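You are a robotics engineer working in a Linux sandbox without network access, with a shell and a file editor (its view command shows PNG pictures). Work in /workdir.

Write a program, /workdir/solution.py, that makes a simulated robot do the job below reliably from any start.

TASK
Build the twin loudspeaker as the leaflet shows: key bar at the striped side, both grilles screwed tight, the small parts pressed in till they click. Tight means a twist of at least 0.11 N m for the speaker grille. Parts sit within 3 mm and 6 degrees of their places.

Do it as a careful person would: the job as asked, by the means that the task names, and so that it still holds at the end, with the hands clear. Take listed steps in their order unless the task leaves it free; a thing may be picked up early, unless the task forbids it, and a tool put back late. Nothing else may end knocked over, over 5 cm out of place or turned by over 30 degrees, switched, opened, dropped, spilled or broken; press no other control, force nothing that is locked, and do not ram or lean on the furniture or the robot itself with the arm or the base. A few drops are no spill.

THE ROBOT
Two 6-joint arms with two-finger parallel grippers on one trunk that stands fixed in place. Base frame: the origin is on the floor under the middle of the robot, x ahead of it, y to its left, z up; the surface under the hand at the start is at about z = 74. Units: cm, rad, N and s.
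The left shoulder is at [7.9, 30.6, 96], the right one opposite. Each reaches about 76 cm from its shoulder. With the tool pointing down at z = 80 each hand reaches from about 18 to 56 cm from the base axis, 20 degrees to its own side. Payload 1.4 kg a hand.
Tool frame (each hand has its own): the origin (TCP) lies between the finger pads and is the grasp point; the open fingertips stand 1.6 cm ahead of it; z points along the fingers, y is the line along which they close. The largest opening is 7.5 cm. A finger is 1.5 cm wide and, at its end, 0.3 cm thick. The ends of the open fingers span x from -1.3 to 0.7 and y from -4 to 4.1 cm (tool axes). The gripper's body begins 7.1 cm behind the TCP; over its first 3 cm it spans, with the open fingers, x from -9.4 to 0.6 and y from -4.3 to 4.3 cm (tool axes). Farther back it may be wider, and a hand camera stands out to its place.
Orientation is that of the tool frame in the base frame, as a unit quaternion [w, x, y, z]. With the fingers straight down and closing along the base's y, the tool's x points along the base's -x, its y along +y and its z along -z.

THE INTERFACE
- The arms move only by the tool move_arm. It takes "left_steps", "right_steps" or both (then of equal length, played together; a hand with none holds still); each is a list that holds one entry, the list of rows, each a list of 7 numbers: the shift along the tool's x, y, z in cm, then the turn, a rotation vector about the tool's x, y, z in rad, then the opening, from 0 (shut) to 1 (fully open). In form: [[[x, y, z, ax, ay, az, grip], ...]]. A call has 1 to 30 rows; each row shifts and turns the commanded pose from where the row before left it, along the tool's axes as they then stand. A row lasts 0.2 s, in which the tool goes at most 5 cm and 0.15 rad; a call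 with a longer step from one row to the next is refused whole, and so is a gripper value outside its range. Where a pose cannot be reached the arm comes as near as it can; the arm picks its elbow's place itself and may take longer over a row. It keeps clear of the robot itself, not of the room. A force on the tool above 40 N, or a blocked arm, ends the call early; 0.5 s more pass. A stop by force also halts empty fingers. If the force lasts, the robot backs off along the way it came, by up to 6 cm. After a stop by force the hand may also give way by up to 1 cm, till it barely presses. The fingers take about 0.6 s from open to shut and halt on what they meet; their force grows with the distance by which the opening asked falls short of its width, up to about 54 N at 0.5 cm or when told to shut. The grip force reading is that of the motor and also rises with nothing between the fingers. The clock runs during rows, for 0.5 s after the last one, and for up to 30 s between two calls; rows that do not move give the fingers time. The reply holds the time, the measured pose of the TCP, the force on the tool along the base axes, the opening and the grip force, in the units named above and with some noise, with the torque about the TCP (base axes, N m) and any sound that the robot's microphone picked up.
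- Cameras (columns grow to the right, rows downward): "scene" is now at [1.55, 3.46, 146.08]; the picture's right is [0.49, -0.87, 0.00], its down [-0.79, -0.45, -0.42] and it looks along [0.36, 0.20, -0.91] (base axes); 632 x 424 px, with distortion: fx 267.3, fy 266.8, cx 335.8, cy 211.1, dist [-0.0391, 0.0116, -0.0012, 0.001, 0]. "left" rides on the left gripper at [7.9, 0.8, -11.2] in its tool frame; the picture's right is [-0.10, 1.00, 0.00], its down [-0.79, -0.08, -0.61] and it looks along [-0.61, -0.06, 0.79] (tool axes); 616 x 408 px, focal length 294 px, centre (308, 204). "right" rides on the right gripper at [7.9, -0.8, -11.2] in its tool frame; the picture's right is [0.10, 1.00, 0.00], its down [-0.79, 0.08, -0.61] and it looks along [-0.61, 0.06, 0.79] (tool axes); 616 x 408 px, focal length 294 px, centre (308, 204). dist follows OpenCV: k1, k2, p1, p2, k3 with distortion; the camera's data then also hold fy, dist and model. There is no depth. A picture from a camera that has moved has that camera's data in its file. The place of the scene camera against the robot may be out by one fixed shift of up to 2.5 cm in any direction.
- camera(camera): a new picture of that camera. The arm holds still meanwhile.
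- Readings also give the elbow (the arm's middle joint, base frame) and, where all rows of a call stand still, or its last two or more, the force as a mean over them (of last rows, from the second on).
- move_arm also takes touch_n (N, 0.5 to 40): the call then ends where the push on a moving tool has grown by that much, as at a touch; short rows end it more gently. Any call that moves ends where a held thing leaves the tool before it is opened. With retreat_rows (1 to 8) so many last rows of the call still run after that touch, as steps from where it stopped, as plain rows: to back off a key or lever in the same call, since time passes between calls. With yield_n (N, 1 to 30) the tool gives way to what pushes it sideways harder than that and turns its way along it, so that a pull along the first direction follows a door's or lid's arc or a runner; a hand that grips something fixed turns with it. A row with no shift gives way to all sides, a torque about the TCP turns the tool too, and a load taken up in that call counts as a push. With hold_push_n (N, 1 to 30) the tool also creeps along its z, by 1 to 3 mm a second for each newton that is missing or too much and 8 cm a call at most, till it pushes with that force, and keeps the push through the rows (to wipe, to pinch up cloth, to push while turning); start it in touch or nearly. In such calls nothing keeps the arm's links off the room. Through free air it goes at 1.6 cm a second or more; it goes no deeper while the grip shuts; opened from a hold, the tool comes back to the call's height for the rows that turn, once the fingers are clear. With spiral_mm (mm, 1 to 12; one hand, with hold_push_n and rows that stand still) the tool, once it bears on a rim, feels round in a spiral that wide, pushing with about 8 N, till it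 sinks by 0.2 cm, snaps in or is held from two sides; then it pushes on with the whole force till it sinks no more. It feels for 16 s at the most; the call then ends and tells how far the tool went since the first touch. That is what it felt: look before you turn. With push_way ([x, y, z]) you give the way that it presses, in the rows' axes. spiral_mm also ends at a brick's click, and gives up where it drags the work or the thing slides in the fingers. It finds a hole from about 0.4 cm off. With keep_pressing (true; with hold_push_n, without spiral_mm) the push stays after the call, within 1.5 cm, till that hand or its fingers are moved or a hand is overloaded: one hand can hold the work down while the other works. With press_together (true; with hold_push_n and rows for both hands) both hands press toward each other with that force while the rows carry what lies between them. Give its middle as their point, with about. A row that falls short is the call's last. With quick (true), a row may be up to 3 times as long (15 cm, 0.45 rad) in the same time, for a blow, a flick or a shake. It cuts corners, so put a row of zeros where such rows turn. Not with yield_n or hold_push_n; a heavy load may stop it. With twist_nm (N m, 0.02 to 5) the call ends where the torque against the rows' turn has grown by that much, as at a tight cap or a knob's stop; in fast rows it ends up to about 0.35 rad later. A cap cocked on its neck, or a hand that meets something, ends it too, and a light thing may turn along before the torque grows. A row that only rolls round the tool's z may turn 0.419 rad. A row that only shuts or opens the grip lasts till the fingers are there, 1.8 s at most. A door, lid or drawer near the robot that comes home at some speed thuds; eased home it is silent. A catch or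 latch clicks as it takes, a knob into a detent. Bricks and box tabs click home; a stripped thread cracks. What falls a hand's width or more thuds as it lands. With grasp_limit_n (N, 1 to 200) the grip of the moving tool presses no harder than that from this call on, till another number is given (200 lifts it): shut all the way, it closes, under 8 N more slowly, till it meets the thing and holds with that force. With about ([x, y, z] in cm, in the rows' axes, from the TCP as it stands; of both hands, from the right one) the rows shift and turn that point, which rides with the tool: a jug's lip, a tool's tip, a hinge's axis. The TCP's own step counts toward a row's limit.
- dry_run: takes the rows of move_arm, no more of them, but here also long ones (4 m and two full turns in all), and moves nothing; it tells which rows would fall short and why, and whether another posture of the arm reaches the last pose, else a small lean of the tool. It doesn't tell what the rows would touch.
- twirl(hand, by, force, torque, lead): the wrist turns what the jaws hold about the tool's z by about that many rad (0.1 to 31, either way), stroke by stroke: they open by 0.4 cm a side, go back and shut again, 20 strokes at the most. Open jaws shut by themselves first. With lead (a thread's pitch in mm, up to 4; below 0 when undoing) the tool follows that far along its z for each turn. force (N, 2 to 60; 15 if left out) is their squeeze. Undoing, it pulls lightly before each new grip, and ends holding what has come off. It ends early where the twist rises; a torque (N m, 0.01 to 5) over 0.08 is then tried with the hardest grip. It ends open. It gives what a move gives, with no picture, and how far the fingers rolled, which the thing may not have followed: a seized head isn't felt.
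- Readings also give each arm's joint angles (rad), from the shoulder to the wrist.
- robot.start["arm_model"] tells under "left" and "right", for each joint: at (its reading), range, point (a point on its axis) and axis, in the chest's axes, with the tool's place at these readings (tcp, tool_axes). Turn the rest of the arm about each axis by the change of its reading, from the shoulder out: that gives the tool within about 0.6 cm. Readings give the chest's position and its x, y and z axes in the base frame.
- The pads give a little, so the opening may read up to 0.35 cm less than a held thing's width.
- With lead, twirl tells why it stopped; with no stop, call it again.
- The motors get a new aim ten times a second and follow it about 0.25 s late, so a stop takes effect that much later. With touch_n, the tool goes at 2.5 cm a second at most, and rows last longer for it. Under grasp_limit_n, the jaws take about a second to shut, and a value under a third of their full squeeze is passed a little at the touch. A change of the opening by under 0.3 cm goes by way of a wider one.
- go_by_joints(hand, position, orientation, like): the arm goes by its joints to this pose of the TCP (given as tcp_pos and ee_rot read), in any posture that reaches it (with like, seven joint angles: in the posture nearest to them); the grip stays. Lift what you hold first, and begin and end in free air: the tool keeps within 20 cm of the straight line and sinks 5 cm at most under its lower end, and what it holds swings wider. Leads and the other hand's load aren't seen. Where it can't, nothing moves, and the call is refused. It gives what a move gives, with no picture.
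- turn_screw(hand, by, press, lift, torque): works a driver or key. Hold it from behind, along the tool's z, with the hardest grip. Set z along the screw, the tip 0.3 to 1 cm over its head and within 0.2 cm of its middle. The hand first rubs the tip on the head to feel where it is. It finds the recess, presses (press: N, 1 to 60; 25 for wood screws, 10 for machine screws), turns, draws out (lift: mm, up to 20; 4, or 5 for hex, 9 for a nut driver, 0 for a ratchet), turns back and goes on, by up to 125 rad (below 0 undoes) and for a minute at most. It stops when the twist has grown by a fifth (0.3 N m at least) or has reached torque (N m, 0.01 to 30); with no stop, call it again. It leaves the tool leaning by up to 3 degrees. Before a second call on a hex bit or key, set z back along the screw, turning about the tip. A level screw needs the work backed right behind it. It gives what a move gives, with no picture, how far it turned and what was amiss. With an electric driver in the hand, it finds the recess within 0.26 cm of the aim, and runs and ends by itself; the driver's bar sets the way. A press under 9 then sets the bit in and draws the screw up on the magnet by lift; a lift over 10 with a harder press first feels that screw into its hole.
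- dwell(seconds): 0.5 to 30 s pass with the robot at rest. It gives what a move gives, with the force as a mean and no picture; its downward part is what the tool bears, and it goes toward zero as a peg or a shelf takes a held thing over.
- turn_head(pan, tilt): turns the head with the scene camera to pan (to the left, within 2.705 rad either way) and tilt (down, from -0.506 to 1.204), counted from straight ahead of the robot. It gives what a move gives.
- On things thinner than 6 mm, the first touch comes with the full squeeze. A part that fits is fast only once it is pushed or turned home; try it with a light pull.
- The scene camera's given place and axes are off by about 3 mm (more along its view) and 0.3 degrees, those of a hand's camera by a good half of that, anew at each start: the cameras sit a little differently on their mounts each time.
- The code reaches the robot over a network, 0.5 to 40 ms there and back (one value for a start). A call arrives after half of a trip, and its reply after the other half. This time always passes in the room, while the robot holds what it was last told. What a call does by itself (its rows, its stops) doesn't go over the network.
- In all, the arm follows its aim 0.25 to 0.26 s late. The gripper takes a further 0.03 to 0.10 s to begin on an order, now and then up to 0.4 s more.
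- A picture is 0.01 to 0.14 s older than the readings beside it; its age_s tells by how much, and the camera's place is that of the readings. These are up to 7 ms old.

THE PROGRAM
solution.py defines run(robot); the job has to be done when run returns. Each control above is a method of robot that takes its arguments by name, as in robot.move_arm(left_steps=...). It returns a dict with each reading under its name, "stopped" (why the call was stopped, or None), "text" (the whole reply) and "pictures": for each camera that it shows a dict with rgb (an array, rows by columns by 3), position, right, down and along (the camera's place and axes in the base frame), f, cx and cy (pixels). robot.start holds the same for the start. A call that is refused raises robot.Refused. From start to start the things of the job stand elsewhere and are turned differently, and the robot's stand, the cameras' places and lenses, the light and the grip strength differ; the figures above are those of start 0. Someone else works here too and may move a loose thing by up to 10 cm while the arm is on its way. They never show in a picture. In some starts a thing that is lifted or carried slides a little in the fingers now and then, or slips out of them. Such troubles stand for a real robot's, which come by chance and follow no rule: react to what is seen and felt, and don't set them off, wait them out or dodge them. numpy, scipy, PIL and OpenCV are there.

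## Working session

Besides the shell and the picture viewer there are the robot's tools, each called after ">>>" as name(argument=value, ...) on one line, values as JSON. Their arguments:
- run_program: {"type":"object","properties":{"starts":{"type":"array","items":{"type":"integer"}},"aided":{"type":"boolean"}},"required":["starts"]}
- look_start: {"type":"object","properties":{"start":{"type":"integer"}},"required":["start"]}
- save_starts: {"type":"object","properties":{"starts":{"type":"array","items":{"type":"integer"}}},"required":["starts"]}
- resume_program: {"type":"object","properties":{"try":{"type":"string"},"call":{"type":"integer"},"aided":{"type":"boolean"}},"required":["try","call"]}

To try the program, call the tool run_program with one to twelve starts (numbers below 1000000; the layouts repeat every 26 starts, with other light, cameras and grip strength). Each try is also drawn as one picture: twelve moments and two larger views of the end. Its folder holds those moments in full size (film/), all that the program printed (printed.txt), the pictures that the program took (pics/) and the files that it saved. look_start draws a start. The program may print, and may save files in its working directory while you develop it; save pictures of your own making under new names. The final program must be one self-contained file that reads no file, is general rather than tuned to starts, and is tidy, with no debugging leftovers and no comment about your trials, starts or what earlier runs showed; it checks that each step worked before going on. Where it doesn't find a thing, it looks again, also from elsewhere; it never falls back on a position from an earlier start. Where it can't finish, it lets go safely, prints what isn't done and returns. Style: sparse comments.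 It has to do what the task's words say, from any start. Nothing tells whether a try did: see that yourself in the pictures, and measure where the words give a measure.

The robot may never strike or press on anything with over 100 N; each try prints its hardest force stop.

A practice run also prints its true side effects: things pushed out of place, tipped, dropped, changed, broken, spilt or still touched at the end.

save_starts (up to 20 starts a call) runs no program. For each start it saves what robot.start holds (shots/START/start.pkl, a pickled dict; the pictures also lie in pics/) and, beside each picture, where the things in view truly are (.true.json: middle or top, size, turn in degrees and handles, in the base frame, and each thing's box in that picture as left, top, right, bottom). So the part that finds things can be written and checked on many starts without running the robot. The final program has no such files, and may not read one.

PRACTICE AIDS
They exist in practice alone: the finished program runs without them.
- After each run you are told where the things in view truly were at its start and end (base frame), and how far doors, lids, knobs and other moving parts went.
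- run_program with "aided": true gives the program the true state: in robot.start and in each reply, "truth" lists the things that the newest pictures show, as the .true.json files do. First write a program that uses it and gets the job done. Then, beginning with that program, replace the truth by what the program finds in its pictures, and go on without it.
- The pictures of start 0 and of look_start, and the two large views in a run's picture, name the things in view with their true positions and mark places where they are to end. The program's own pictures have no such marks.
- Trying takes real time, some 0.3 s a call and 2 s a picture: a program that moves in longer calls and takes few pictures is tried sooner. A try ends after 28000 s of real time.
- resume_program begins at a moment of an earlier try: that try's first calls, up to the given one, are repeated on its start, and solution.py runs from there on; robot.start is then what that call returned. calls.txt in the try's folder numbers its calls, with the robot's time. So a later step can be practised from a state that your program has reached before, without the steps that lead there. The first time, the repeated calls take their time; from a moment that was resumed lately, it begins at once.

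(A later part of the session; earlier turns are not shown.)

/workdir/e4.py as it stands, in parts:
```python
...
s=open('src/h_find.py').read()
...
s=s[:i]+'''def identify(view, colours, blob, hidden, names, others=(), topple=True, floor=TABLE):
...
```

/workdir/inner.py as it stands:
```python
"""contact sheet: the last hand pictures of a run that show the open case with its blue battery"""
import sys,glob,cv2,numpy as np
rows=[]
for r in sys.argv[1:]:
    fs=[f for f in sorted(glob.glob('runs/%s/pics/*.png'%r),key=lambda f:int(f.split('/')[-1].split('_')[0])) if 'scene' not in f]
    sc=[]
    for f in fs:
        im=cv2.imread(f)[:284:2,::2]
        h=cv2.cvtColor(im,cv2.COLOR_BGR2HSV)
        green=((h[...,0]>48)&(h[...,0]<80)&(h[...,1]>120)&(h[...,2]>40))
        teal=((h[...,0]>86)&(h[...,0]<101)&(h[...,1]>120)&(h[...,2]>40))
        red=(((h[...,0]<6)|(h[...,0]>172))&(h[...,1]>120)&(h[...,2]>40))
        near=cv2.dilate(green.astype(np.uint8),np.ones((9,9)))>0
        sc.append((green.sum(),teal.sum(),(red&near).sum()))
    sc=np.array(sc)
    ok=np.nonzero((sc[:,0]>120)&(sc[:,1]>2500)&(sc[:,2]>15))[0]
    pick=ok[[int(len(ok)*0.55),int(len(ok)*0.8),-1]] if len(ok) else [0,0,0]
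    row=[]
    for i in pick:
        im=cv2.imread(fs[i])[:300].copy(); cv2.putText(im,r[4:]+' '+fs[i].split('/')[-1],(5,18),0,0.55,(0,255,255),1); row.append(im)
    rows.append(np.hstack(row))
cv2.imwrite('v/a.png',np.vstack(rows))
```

View /workdir/v/a.png

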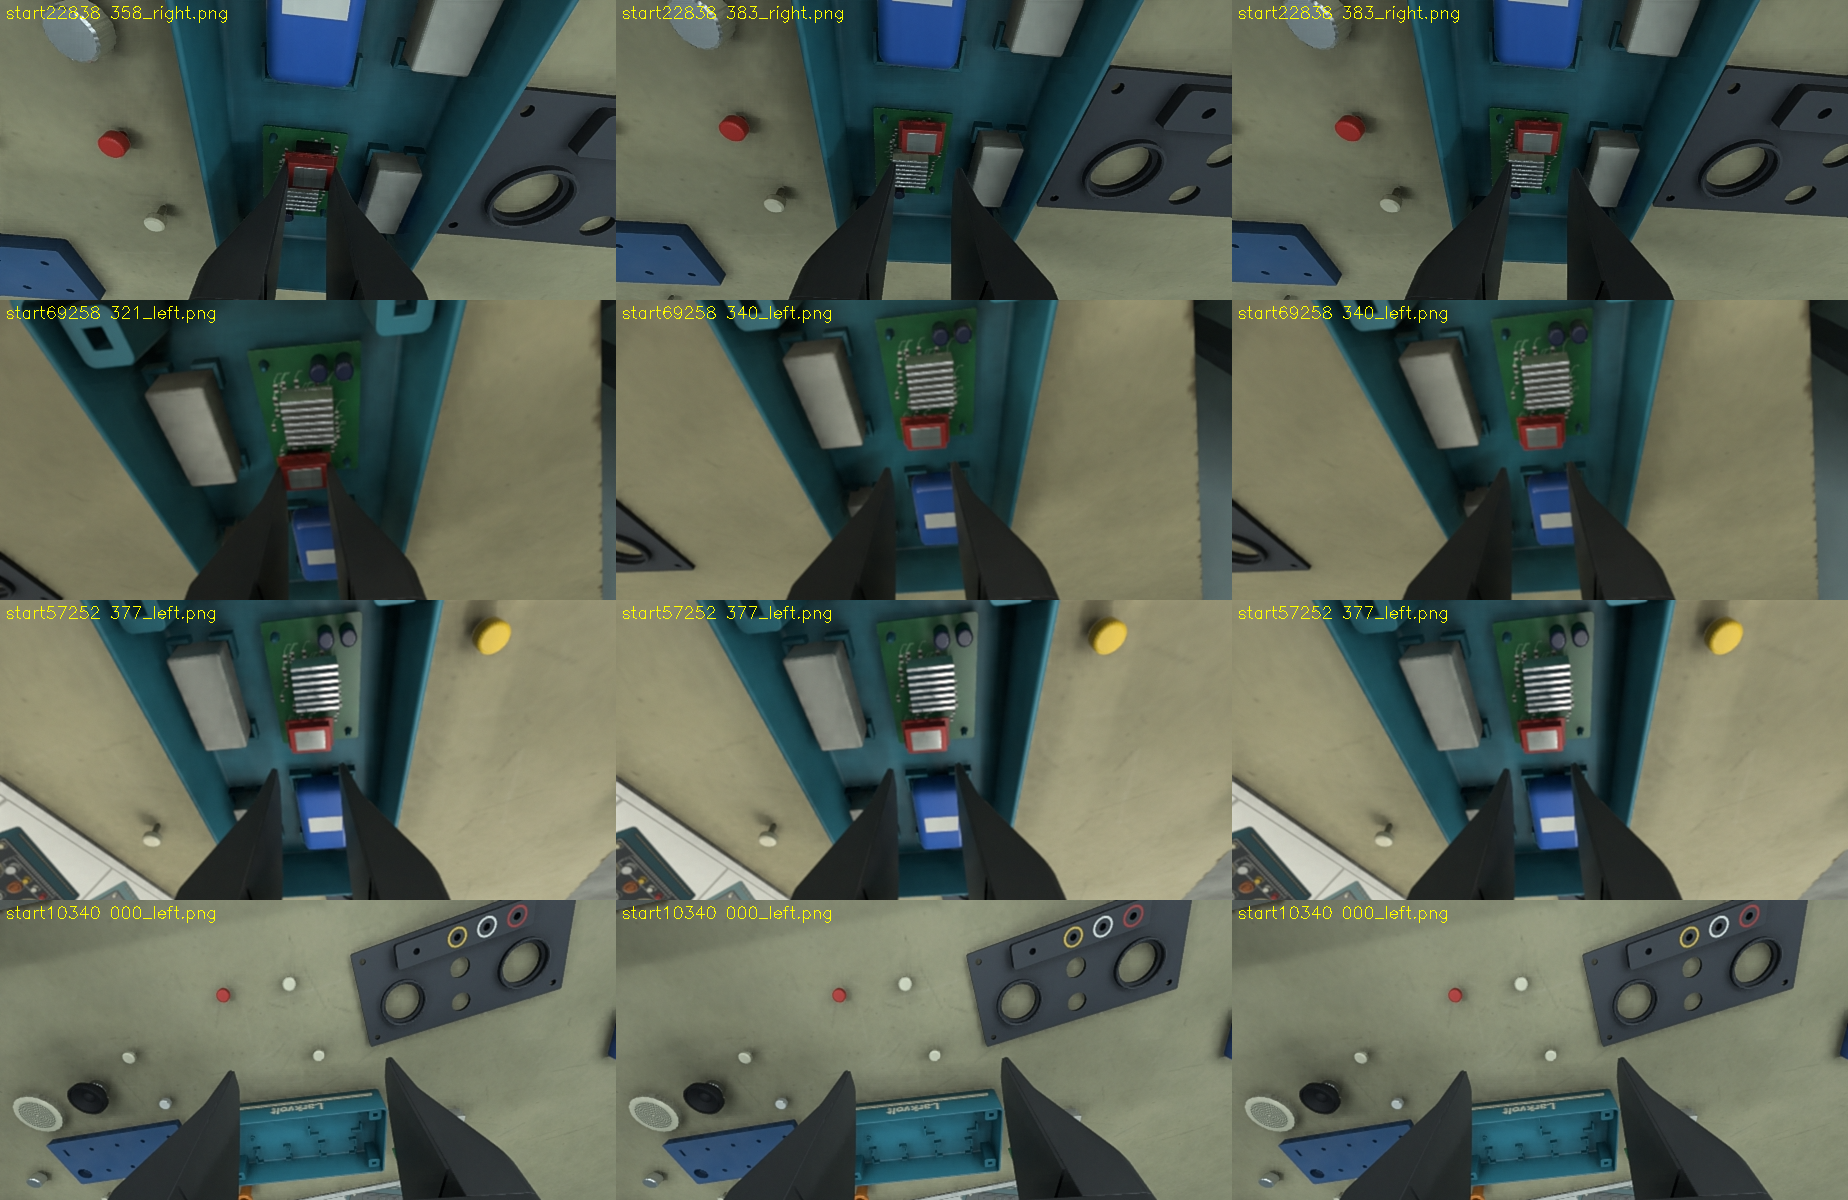

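```bash
cd /workdir && for r in runs/048_*; do echo $r $(ls $r/pics/*.png | wc -l) $(grep -c camera $r/calls.txt); done; ls runs/048_start10340/pics/*.png | xargs -n1 basename | sort -n | tr '\n' ' ' | sed 's/.png//g' | cut -c1-3500; echo; grep -n -E " (98[0-9]|10[0-9][0-9]|11[0-9][0-9])\.[0-9] s camera" runs/048_start10340/calls.txt | cut -d: -f2 | tr '\n' ';'
```

```text
runs/048_start10340 278 275
runs/048_start22838 221 218
runs/048_start57252 245 242
runs/048_start69258 262 259
000_left 000_right 000_scene 010_scene 012_scene 015_right 017_right 020_right 026_right 029_right 031_right 037_left 040_left 043_left 046_left 048_left 051_left 054_scene 056_left 059_left 061_left 064_left 066_left 069_left 072_left 074_left 078_right 081_right 083_right 088_left 094_left 100_left 107_left 111_left 121_left 127_left 133_left 136_left 145_left 151_left 164_left 167_left 170_left 181_left 183_left 187_left 191_left 194_left 197_left 211_left 220_left 226_right 228_right 231_right 236_right 242_right 247_right 257_right 266_right 271_right 278_right 282_right 286_right 296_right 304_right 308_right 314_right 318_right 326_right 331_right 336_right 344_right 347_right 350_right 353_right 359_right 364_right 370_right 378_right 383_left 388_left 393_left 400_left 409_left 412_left 418_left 420_left 425_left 435_left 438_left 440_left 443_left 445_left 447_left 450_left 452_left 454_left 457_left 459_left 461_left 465_scene 467_scene 469_scene 471_left 473_left 475_left 477_left 479_left 482_left 485_right 487_right 490_left 493_left 495_left 497_left 499_left 502_left 504_left 506_left 509_left 514_left 516_left 521_left 529_left 533_left 536_left 542_left 552_left 561_left 569_left 574_left 582_left 585_scene 587_right 591_left 595_left 600_left 607_left 616_left 633_left 639_right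 642_right 648_right 654_right 656_right 675_right 679_left 682_left 687_left 689_left 691_left 696_left 709_left 712_left 715_left 720_left 723_left 733_left 742_left 745_left 750_left 756_left 759_left 764_left 768_left 778_left 790_left 794_right 799_right 802_right 808_right 812_right 815_right 825_right 835_right 838_right 847_right 852_right 860_right 863_right 867_right 872_right 877_right 887_right 898_right 901_right 904_right 909_right 913_right 920_right 923_right 927_right 933_right 941_right 944_right 949_right 954_right 958_right 965_right 968_right 972_right 977_right 981_right 994_right 997_right 1011_right 1014_right 1028_right 1032_right 1047_right 1051_right 1069_right 1072_right 1075_right 1080_right 1084_right 1096_right 1099_right 1115_right 1119_right 1134_right 1138_right 1154_right 1158_right 1173_right 1178_left 1181_left 1183_left 1186_left 1196_left 1201_left 1209_left 1212_left 1216_left 1222_left 1229_left 1240_left 1248_left 1254_right 1258_right 1261_right 1271_right 1279_right 1282_right 1290_right 1295_right 1303_right 1313_right 1322_right 1325_right 1333_right 1338_right 1343_right 1348_right 1351_right 1373_right 1376_right 1380_right 1385_right 1394_right 1397_right 1404_right 1409_right 1412_right 1419_right 1430_right 1433_right 1440_right 1445_right 1450_right 1457_right 1468_right 1471_right 1480_right 1485_right 1488_right 1496_right 1509_right 

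532 984.6 s camera;534 989.6 s camera;538 1000.6 s camera;542 1003.2 s camera;547 1014.8 s camera;554 1019.9 s camera;563 1026.4 s camera;579 1042.8 s camera;585 1061.8 s camera;588 1063.6 s camera;594 1076.9 s camera;600 1080.8 s camera;602 1081.9 s camera;620 1106.9 s camera;624 1120.3 s camera;627 1122.2 s camera;632 1132.0 s camera;634 1133.7 s camera;636 1136.3 s camera;641 1142.6 s camera;653 1158.5 s camera;656 1164.3 s camera;659 1166.1 s camera;664 1174.2 s camera;667 1176.0 s camera;677 1188.7 s camera;686 1199.6 s camera;
```

```bash
cd /workdir && python - <<'E'
import cv2,numpy as np
ns=['587_right','639_right','656_right','675_right','709_left','712_left']
ims=[]
for n in ns:
    im=cv2.imread('runs/048_start10340/pics/%s.png'%n)[:300].copy(); cv2.putText(im,n,(5,18),0,0.55,(0,255,255),1); ims.append(im)
cv2.imwrite('v/a.png',np.vstack([np.hstack(ims[:3]),np.hstack(ims[3:])]))
E
cmp solution.py sol_048.py && echo same
```

```text
same
```

View /workdir/v/a.png

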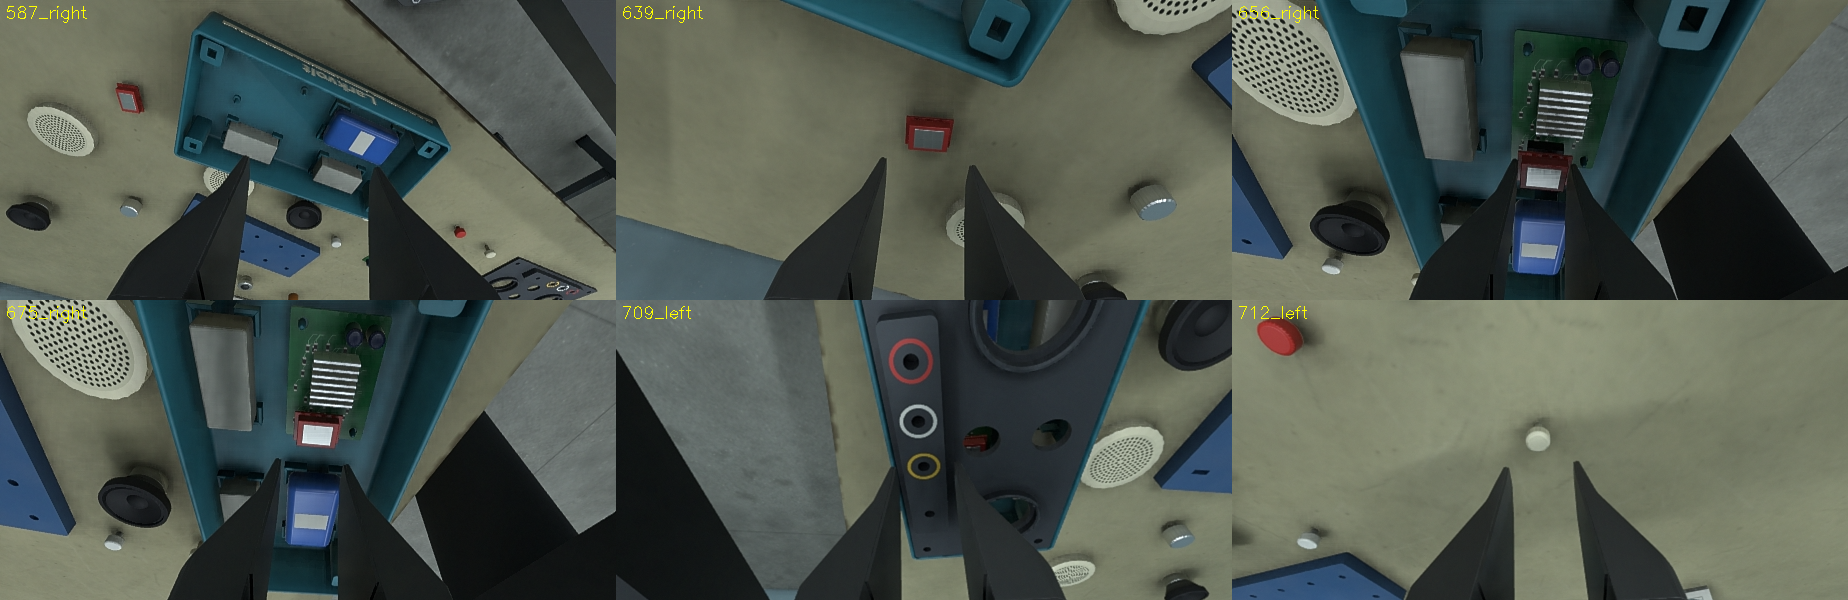

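>>> run_program(starts=[88877,37505,96295,30695])

```text
start 88877: the program ran to its end; ended at 1669 s after 1202 calls; force stops 0; side effects: none; picture: runs/049_start88877/film.png
truly, at the start (base frame, cm): speaker case middle [57.0, 14.8, 76.5], turned 0.0 degrees; battery pack middle [68.4, 47.3, 74.9], turned -63.0 degrees; amplifier board middle [47.3, 51.7, 74.7], turned 67.0 degrees; damping pad middle [65.3, 57.4, 75.0], turned -124.0 degrees; damping pad middle [29.9, 55.0, 75.0], turned 13.0 degrees; baffle plate middle [42.3, 33.2, 74.7], turned 33.0 degrees; speaker driver middle [35.2, 3.6, 75.5], turned -30.0 degrees; speaker driver middle [77.1, -8.5, 75.5], turned -32.0 degrees; radio module middle [46.5, -11.0, 74.9], turned -66.0 degrees; push rivet middle [41.2, -3.6, 75.0], turned -141.0 degrees; push rivet middle [26.1, -1.0, 75.0], turned 35.0 degrees; push rivet middle [27.8, -26.9, 75.0], turned -50.0 degrees; push rivet middle [42.7, 6.8, 75.0], turned -14.0 degrees; speaker grille middle [36.1, -17.1, 74.6], turned 172.0 degrees; speaker grille middle [39.4, -35.5, 74.6], turned -167.0 degrees; tweeter middle [65.6, -1.2, 75.1], turned 82.0 degrees
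truly, at the end (base frame, cm): speaker case middle [35.2, 14.4, 76.5], turned 14.0 degrees; baffle plate middle [35.3, 14.4, 79.1], turned 14.0 degrees; push rivet middle [26.8, 7.6, 78.6], turned -146.0 degrees; push rivet middle [24.6, 16.2, 78.6], turned 54.0 degrees; push rivet middle [45.9, 12.6, 78.6], turned 0.0 degrees; push rivet middle [43.7, 21.1, 78.6], turned -33.0 degrees; speaker grille middle [41.2, 17.1, 79.6], turned 46.0 degrees; speaker grille middle [28.8, 13.9, 79.6], turned 85.0 degrees; tweeter middle [34.5, 17.6, 78.8], turned 126.0 degrees; bass tube middle [35.4, 13.9, 77.8], turned -3.0 degrees; red button middle [31.4, 9.4, 79.8], turned 84.0 degrees; white button middle [34.1, 10.1, 79.8], turned 126.0 degrees; yellow button middle [36.8, 10.8, 79.8], turned 37.0 degrees; volume knob middle [40.7, 11.8, 80.1], turned -89.0 degrees
Looking for the pad again.
The loudspeaker is built.

start 37505: the program ran to its end; ended at 1841 s after 1283 calls; force stops 0; side effects: none; picture: runs/049_start37505/film.png
truly, at the start (base frame, cm): speaker case middle [55.6, 7.7, 76.5], turned -64.0 degrees; battery pack middle [57.3, 45.6, 74.9], turned -87.0 degrees; amplifier board middle [46.1, 44.7, 74.7], turned -96.0 degrees; damping pad middle [67.2, 26.5, 75.0], turned -163.0 degrees; baffle plate middle [36.8, 24.5, 74.7], turned 99.0 degrees; speaker driver middle [35.9, -35.9, 75.5], turned -89.0 degrees; speaker driver middle [78.1, -35.3, 75.5], turned 87.0 degrees; radio module middle [44.0, -36.0, 74.7], turned 76.0 degrees; push rivet middle [32.9, -7.9, 75.0], turned -5.0 degrees; push rivet middle [51.7, -16.6, 75.0], turned -161.0 degrees; push rivet middle [54.5, -43.4, 75.0], turned -120.0 degrees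; push rivet middle [43.5, -18.4, 75.0], turned -93.0 degrees; speaker grille middle [34.4, -17.8, 74.6], turned -100.0 degrees; speaker grille middle [50.5, -37.0, 74.6], turned -76.0 degrees; tweeter middle [59.5, -42.7, 75.1], turned -126.0 degrees; bass tube middle [40.3, -25.5, 75.7], turned -38.0 degrees
truly, at the end (base frame, cm): speaker case middle [40.1, 21.3, 76.5], turned -50.0 degrees; baffle plate middle [40.1, 21.2, 79.1], turned -50.0 degrees; push rivet middle [37.0, 31.7, 78.6], turned 52.0 degrees; push rivet middle [49.8, 16.6, 78.6], turned -101.0 degrees; push rivet middle [30.3, 26.0, 78.6], turned -24.0 degrees; speaker grille middle [36.8, 26.8, 79.6], turned 133.0 degrees; speaker grille middle [45.1, 17.1, 79.6], turned -178.0 degrees; tweeter middle [42.6, 23.3, 78.8], turned -27.0 degrees; bass tube middle [39.7, 20.9, 77.8], turned 50.0 degrees; red button middle [33.9, 22.5, 79.8], turned 63.0 degrees; white button middle [35.7, 20.4, 79.8], turned 84.0 degrees; yellow button middle [37.6, 18.3, 79.8], turned 86.0 degrees; volume knob middle [40.1, 15.2, 80.1], turned -84.0 degrees
The loudspeaker is built.

start 96295: the program ran to its end; ended at 1849 s after 1323 calls; force stops 0; side effects: none; picture: runs/049_start96295/film.png
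truly, at the start (base frame, cm): speaker case middle [50.6, 5.9, 76.5], turned -88.0 degrees; battery pack middle [58.7, 24.9, 74.9], turned -115.0 degrees; amplifier board middle [41.5, 52.8, 74.7], turned 20.0 degrees; damping pad middle [54.6, 43.5, 75.0], turned -96.0 degrees; damping pad middle [60.8, 44.1, 75.0], turned 89.0 degrees; baffle plate middle [36.5, 34.5, 74.7], turned 26.0 degrees; speaker driver middle [33.9, 3.6, 75.5], turned -167.0 degrees; speaker driver middle [63.8, -4.2, 75.5], turned -37.0 degrees; radio module middle [36.2, -5.7, 74.7], turned -164.0 degrees; push rivet middle [60.3, 12.4, 75.0], turned -111.0 degrees; push rivet middle [42.7, -44.7, 75.0], turned 88.0 degrees; push rivet middle [64.2, -32.4, 75.0], turned -37.0 degrees; push rivet middle [39.1, -36.2, 75.0], turned 94.0 degrees; speaker grille middle [32.0, -22.7, 74.6], turned 148.0 degrees; speaker grille middle [31.2, -37.3, 74.6], turned -42.0 degrees; tweeter middle [68.8, -15.2, 75.1], turned 81.0 degrees
truly, at the end (base frame, cm): speaker case middle [38.5, 14.8, 76.5], turned 1.0 degrees; damping pad middle [33.5, 18.5, 75.6], turned -179.0 degrees; damping pad middle [43.5, 18.8, 75.6], turned 1.0 degrees; baffle plate middle [38.5, 14.8, 79.1], turned 2.0 degrees; push rivet middle [48.3, 19.5, 78.6], turned -89.0 degrees; push rivet middle [28.7, 10.2, 78.6], turned 171.0 degrees; push rivet middle [48.5, 10.7, 78.6], turned 28.0 degrees; push rivet middle [28.5, 19.0, 78.6], turned 171.0 degrees; speaker grille middle [32.1, 15.8, 79.6], turned -3.0 degrees; speaker grille middle [44.9, 16.2, 79.6], turned -109.0 degrees; tweeter middle [38.4, 18.1, 78.8], turned 137.0 degrees; bass tube middle [38.5, 14.3, 77.8], turned -103.0 degrees; red button middle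 [33.6, 10.9, 79.8], turned -51.0 degrees; white button middle [36.4, 11.0, 79.8], turned -116.0 degrees; yellow button middle [39.2, 11.0, 79.8], turned 146.0 degrees; volume knob middle [43.2, 11.1, 80.1], turned -154.0 degrees
Looking for the pad again.
Trying again: the white has shifted in the fingers.
The loudspeaker is built.

start 30695: the program ran to its end; ended at 1634 s after 1106 calls; force stops 0; side effects: none; picture: runs/049_start30695/film.png
truly, at the start (base frame, cm): speaker case middle [58.3, -3.7, 76.5], turned 100.0 degrees; battery pack middle [30.8, 1.1, 74.9], turned 104.0 degrees; amplifier board middle [58.7, 15.7, 74.7], turned 33.0 degrees; damping pad middle [70.3, 31.5, 75.0], turned 51.0 degrees; damping pad middle [40.5, 7.7, 75.0], turned -78.0 degrees; baffle plate middle [35.0, 25.3, 74.7], turned -157.0 degrees; speaker driver middle [35.2, -38.6, 75.5], turned -171.0 degrees; speaker driver middle [38.0, -30.2, 75.5], turned -114.0 degrees; radio module middle [38.4, -13.2, 74.7], turned 72.0 degrees; push rivet middle [22.0, -41.4, 75.0], turned 84.0 degrees; push rivet middle [29.1, -6.2, 75.0], turned 85.0 degrees; push rivet middle [27.2, -22.9, 75.0], turned 63.0 degrees; push rivet middle [39.2, -21.6, 75.0], turned 110.0 degrees; speaker grille middle [61.2, -36.7, 74.6], turned -138.0 degrees; speaker grille middle [50.9, -53.9, 74.6], turned 168.0 degrees; tweeter middle [58.8, -28.2, 75.1], turned 37.0 degrees
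truly, at the end (base frame, cm): speaker case middle [35.3, 7.8, 76.5], turned 10.0 degrees; battery pack middle [30.9, 5.6, 75.5], turned -170.0 degrees; baffle plate middle [35.4, 7.9, 79.1], turned 10.0 degrees; push rivet middle [45.8, 5.2, 78.6], turned -94.0 degrees; push rivet middle [24.8, 10.4, 78.6], turned 95.0 degrees; push rivet middle [44.3, 13.9, 78.6], turned 116.0 degrees; push rivet middle [26.3, 1.8, 78.6], turned 153.0 degrees; speaker grille middle [41.5, 10.1, 79.6], turned 97.0 degrees; speaker grille middle [28.8, 7.9, 79.6], turned 74.0 degrees; tweeter middle [34.8, 11.1, 78.8], turned 92.0 degrees; bass tube middle [35.4, 7.4, 77.8], turned 94.0 degrees; red button middle [31.1, 3.2, 79.8], turned -171.0 degrees; white button middle [33.8, 3.7, 79.8], turned -80.0 degrees; yellow button middle [36.6, 4.2, 79.8], turned -88.0 degrees; volume knob middle [40.5, 4.9, 80.1], turned -116.0 degrees
Trying again: the left arm can't go straight on.
The loudspeaker is built.
```

```bash
cd /workdir && python inner.py 049_start88877 049_start37505 049_start96295 049_start30695 && python - <<'E'
import cv2,glob,numpy as np
r='runs/049_start37505'
fs=sorted(glob.glob(r+'/pics/*.png'),key=lambda f:int(f.split('/')[-1].split('_')[0]))
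ims=[]
for f in [fs[i] for i in (-1,-7,-13,-20,-27)]:
    im=cv2.imread(f)[:300,:616].copy(); cv2.putText(im,f.split('/')[-1],(5,18),0,0.55,(0,255,255),1); ims.append(im)
end=cv2.imread(sorted(glob.glob(r+'/film/*.png'))[-1]); print(end.shape)
h=cv2.cvtColor(end,cv2.COLOR_BGR2HSV)
m=((h[...,0]>8)&(h[...,0]<18)&(h[...,1]>170)&(h[...,2]>90)); m[:end.shape[0]//2-30]=0
y,x=[int(np.median(a)) for a in np.nonzero(m)]
ims.append(cv2.resize(end[y-40:y+40,x-82:x+82],(616,300),interpolation=cv2.INTER_CUBIC))
cv2.imwrite('v/b.png',np.vstack([np.hstack(ims[:3]),np.hstack(ims[3:])]))
E
```

```text
(400, 640, 3)
```

View /workdir/runs/049_start37505/film.png

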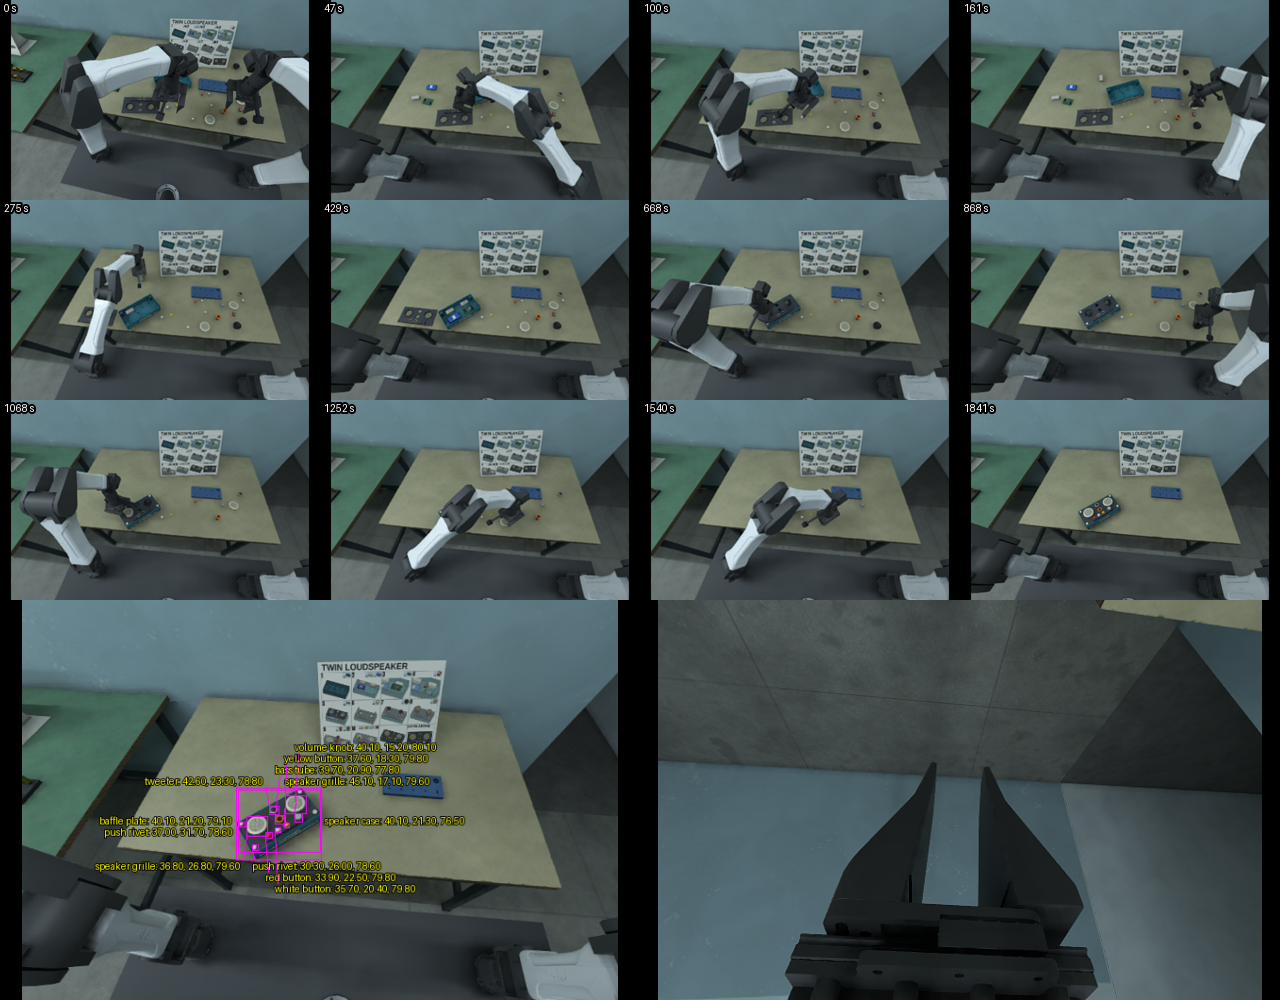

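View /workdir/v/b.png

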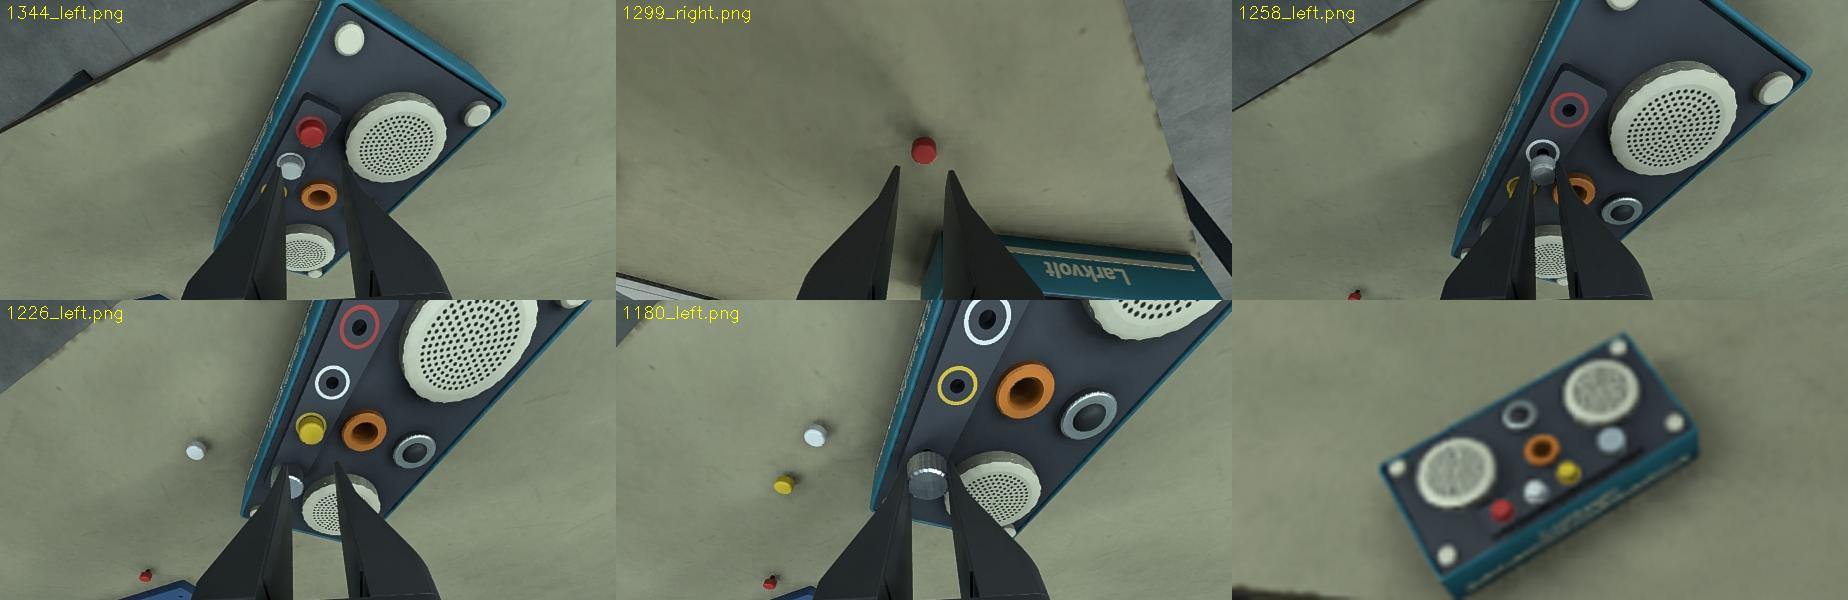

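View /workdir/v/a.png

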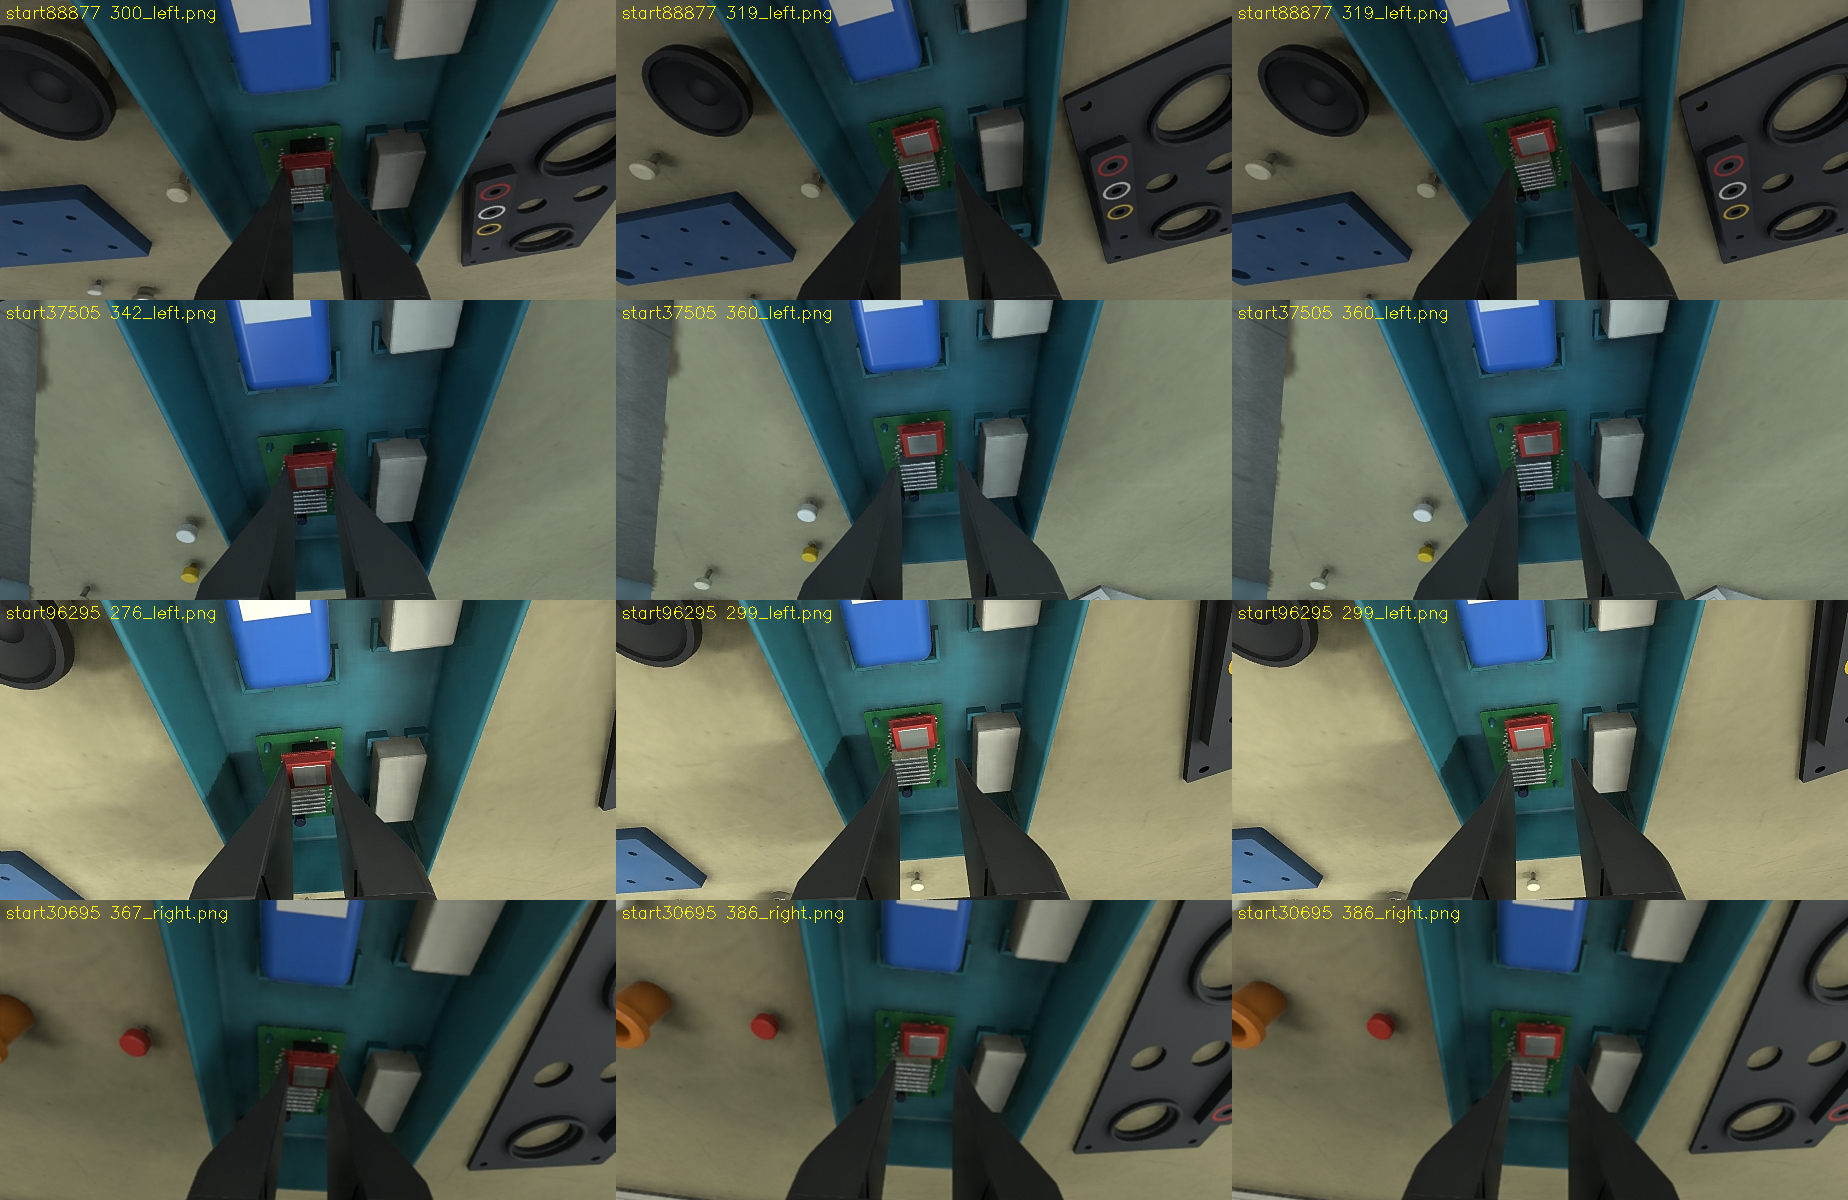

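>>> run_program(starts=[42838,91349,57575,2118])

```text
start 42838: the program ran to its end; ended at 1714 s after 1263 calls; force stops 0; side effects: none; picture: runs/050_start42838/film.png
truly, at the start (base frame, cm): speaker case middle [52.4, 3.5, 76.5], turned -89.0 degrees; battery pack middle [33.8, 46.3, 74.9], turned 8.0 degrees; amplifier board middle [63.2, 27.0, 74.7], turned -119.0 degrees; damping pad middle [65.3, 39.3, 75.0], turned 94.0 degrees; damping pad middle [51.5, 50.4, 75.0], turned -51.0 degrees; baffle plate middle [37.6, 31.4, 74.7], turned -25.0 degrees; speaker driver middle [31.0, 0.8, 75.5], turned 107.0 degrees; speaker driver middle [33.5, -17.0, 75.5], turned 166.0 degrees; radio module middle [51.3, -40.2, 74.7], turned 172.0 degrees; push rivet middle [67.6, 12.0, 75.0], turned 130.0 degrees; push rivet middle [43.2, -28.1, 75.0], turned 14.0 degrees; push rivet middle [63.3, -1.3, 75.0], turned -106.0 degrees; push rivet middle [57.7, -43.0, 75.0], turned -160.0 degrees; speaker grille middle [43.6, -21.6, 74.6], turned -102.0 degrees; speaker grille middle [47.8, -47.6, 74.6], turned 61.0 degrees; tweeter middle [39.4, -0.2, 75.1], turned 14.0 degrees
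truly, at the end (base frame, cm): speaker case middle [35.7, 14.2, 76.5], turned -29.0 degrees; baffle plate middle [35.6, 14.2, 79.1], turned -29.0 degrees; push rivet middle [46.5, 13.3, 78.6], turned 159.0 degrees; push rivet middle [29.1, 22.8, 78.6], turned 84.0 degrees; push rivet middle [42.2, 5.6, 78.6], turned -145.0 degrees; push rivet middle [24.9, 15.1, 78.6], turned -93.0 degrees; speaker grille middle [41.8, 12.2, 79.6], turned 125.0 degrees; speaker grille middle [30.6, 18.3, 79.6], turned -35.0 degrees; tweeter middle [37.2, 17.1, 78.8], turned 33.0 degrees; bass tube middle [35.4, 13.8, 77.8], turned -143.0 degrees; red button middle [29.4, 13.3, 79.8], turned -44.0 degrees; white button middle [31.9, 11.9, 79.8], turned -103.0 degrees; yellow button middle [34.3, 10.6, 79.8], turned 66.0 degrees; volume knob middle [37.8, 8.6, 80.1], turned -139.0 degrees
Looking for the radio again.
Looking for the driver again.
The loudspeaker is built.

start 91349: the program ran to its end; ended at 1721 s after 1223 calls; force stops 0; side effects: none; picture: runs/050_start91349/film.png
truly, at the start (base frame, cm): speaker case middle [52.9, 3.7, 76.5], turned -92.0 degrees; battery pack middle [64.3, 34.9, 74.9], turned 148.0 degrees; amplifier board middle [59.2, 24.8, 74.7], turned 164.0 degrees; damping pad middle [44.6, 44.6, 75.0], turned -83.0 degrees; damping pad middle [53.6, 50.0, 75.0], turned 59.0 degrees; baffle plate middle [34.1, 27.3, 74.7], turned -54.0 degrees; speaker driver middle [64.4, 7.0, 75.5], turned -53.0 degrees; speaker driver middle [74.5, -32.3, 75.5], turned -165.0 degrees; radio module middle [39.3, 5.5, 74.7], turned 18.0 degrees; push rivet middle [37.3, 1.4, 75.0], turned 152.0 degrees; push rivet middle [37.9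, -2.4, 75.0], turned 21.0 degrees; push rivet middle [71.7, -17.7, 75.0], turned 133.0 degrees; push rivet middle [63.7, -9.6, 75.0], turned -70.0 degrees; speaker grille middle [34.5, -18.0, 74.6], turned -75.0 degrees; speaker grille middle [39.6, -31.4, 74.6], turned 58.0 degrees; tweeter middle [48.7, -41.3, 75.1], turned 164.0 degrees
truly, at the end (base frame, cm): speaker case middle [31.7, -14.4, 76.5], turned -78.0 degrees; baffle plate middle [31.7, -14.4, 79.1], turned -78.0 degrees; push rivet middle [33.9, -3.8, 78.6], turned 162.0 degrees; push rivet middle [25.3, -5.7, 78.6], turned -15.0 degrees; push rivet middle [29.5, -25.0, 78.6], turned 104.0 degrees; speaker grille middle [34.2, -20.4, 79.6], turned 101.0 degrees; speaker grille middle [31.6, -7.9, 79.6], turned -80.0 degrees; tweeter middle [34.9, -13.7, 78.8], turned -153.0 degrees; bass tube middle [31.2, -14.5, 77.8], turned 77.0 degrees; red button middle [27.0, -10.3, 79.8], turned 65.0 degrees; white button middle [27.5, -13.0, 79.8], turned -89.0 degrees; yellow button middle [28.1, -15.8, 79.8], turned 170.0 degrees; volume knob middle [28.9, -19.7, 80.1], turned 19.0 degrees
Looking for the pad again.
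Looking for the case again.
The loudspeaker is built.

start 57575: the program ran to its end; ended at 412 s after 328 calls; force stops 0; side effects: twin felt0 is still touched; picture: runs/050_start57575/film.png
truly, at the start (base frame, cm): speaker case middle [52.9, 3.7, 76.5], turned -92.0 degrees; battery pack middle [64.3, 34.9, 74.9], turned 148.0 degrees; amplifier board middle [59.2, 24.8, 74.7], turned 164.0 degrees; damping pad middle [44.6, 44.6, 75.0], turned -83.0 degrees; damping pad middle [53.6, 50.0, 75.0], turned 59.0 degrees; baffle plate middle [34.1, 27.3, 74.7], turned -54.0 degrees; speaker driver middle [64.4, 7.0, 75.5], turned -53.0 degrees; radio module middle [39.3, 5.5, 74.7], turned 18.0 degrees; push rivet middle [37.3, 1.4, 75.0], turned 152.0 degrees; push rivet middle [37.9, -2.4, 75.0], turned 21.0 degrees; push rivet middle [71.7, -17.7, 75.0], turned 133.0 degrees; push rivet middle [63.7, -9.6, 75.0], turned -70.0 degrees; speaker grille middle [34.5, -18.0, 74.6], turned -75.0 degrees; speaker grille middle [39.6, -31.4, 74.6], turned 58.0 degrees; tweeter middle [48.7, -41.3, 75.1], turned 164.0 degrees; bass tube middle [32.2, -38.0, 75.7], turned 30.0 degrees
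truly, at the end (base frame, cm): speaker case middle [32.0, -13.8, 76.5], turned -78.0 degrees; amplifier board middle [59.2, 24.8, 74.7], turned 164.0 degrees; damping pad middle [30.3, -1.8, 104.3], turned 104.0 degrees; baffle plate middle [34.1, 27.3, 74.7], turned -54.0 degrees; speaker driver middle [74.5, -32.3, 75.5], turned -165.0 degrees; radio module middle [39.3, 5.5, 74.7], turned 18.0 degrees; push rivet middle [37.3, 1.4, 75.0], turned 152.0 degrees; push rivet middle [37.9, -2.4, 75.0], turned 21.0 degrees; speaker grille middle [38.1, -47.6, 74.6], turned -127.0 degrees; speaker grille middle [39.6, -31.4, 74.6], turned 58.0 degrees; tweeter middle [48.7, -41.3, 75.1], turned 164.0 degrees; bass tube middle [32.2, -38.0, 75.7], turned 30.0 degrees; white button middle [41.1, -5.8, 74.8], turned -72.0 degrees; volume knob middle [43.7, -15.7, 75.1], turned 15.0 degrees; pin holder middle [54.0, -20.0, 74.6], turned -90.0 degrees
Trying again: the pad doesn't go in.
Trying again: no place to put the pad down.
Trying again: no place to put the pad down.
Trying again: no place to put the pad down.
Trying again: no place to put the pad down.
Trying again: no place to put the pad down.
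Trying again: no place to put the pad down.
Trying again: no place to put the pad down.
Trying again: no place to put the pad down.
Trying again: no place to put the pad down.
Trying again: no place to put the pad down.
Trying again: no place to put the pad down.
Stopped: a step keeps failing.
The left hand isn't clear: no place to put the pad down.
Not fitted: pad, pad, battery, amplifier, radio, baffle, rivet, rivet, rivet, rivet, driver, driver, grille, grille, tube, tweeter, knob, yellow, white, red.

start 2118: the program ran to its end; ended at 1666 s after 1194 calls; force stops 0; side effects: none; picture: runs/050_start2118/film.png
truly, at the start (base frame, cm): speaker case middle [54.7, 5.9, 76.5], turned 107.0 degrees; battery pack middle [35.7, 7.5, 74.9], turned 141.0 degrees; amplifier board middle [54.1, 38.2, 74.7], turned -38.0 degrees; damping pad middle [41.5, 16.5, 75.0], turned 121.0 degrees; damping pad middle [51.6, 23.0, 75.0], turned 77.0 degrees; baffle plate middle [35.7, 41.3, 74.7], turned 70.0 degrees; speaker driver middle [36.4, -20.1, 75.5], turned 43.0 degrees; speaker driver middle [29.7, -5.0, 75.5], turned 50.0 degrees; radio module middle [77.7, -34.1, 74.7], turned 137.0 degrees; push rivet middle [45.6, -21.5, 75.0], turned 25.0 degrees; push rivet middle [35.4, -40.6, 75.0], turned -140.0 degrees; push rivet middle [65.0, -18.7, 75.0], turned -135.0 degrees; push rivet middle [62.0, -11.0, 75.0], turned 153.0 degrees; speaker grille middle [43.5, -29.3, 74.6], turned 131.0 degrees; speaker grille middle [56.5, -47.0, 74.6], turned 143.0 degrees; tweeter middle [27.9, -33.1, 75.1], turned 142.0 degrees
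truly, at the end (base frame, cm): speaker case middle [35.6, -14.1, 76.5], turned 31.0 degrees; amplifier board middle [40.5, -12.9, 75.6], turned 31.0 degrees; baffle plate middle [35.7, -14.1, 79.1], turned 31.0 degrees; speaker driver middle [29.6, -16.4, 78.1], turned 33.0 degrees; radio module middle [38.3, -13.6, 75.9], turned -148.0 degrees; push rivet middle [24.9, -15.5, 78.6], turned 50.0 degrees; push rivet middle [29.4, -23.0, 78.6], turned -121.0 degrees; push rivet middle [46.4, -12.8, 78.6], turned -156.0 degrees; push rivet middle [41.8, -5.2, 78.6], turned -155.0 degrees; speaker grille middle [29.6, -16.4, 79.6], turned -21.0 degrees; speaker grille middle [40.5, -9.8, 79.6], turned 118.0 degrees; tweeter middle [34.0, -11.3, 78.8], turned -143.0 degrees; bass tube middle [35.9, -14.6, 77.8], turned 166.0 degrees; red button middle [33.4, -20.0, 79.8], turned -31.0 degrees; white button middle [35.8, -18.5, 79.8], turned -100.0 degrees; yellow button middle [38.2, -17.1, 79.8], turned 8.0 degrees
The loudspeaker is built.
```

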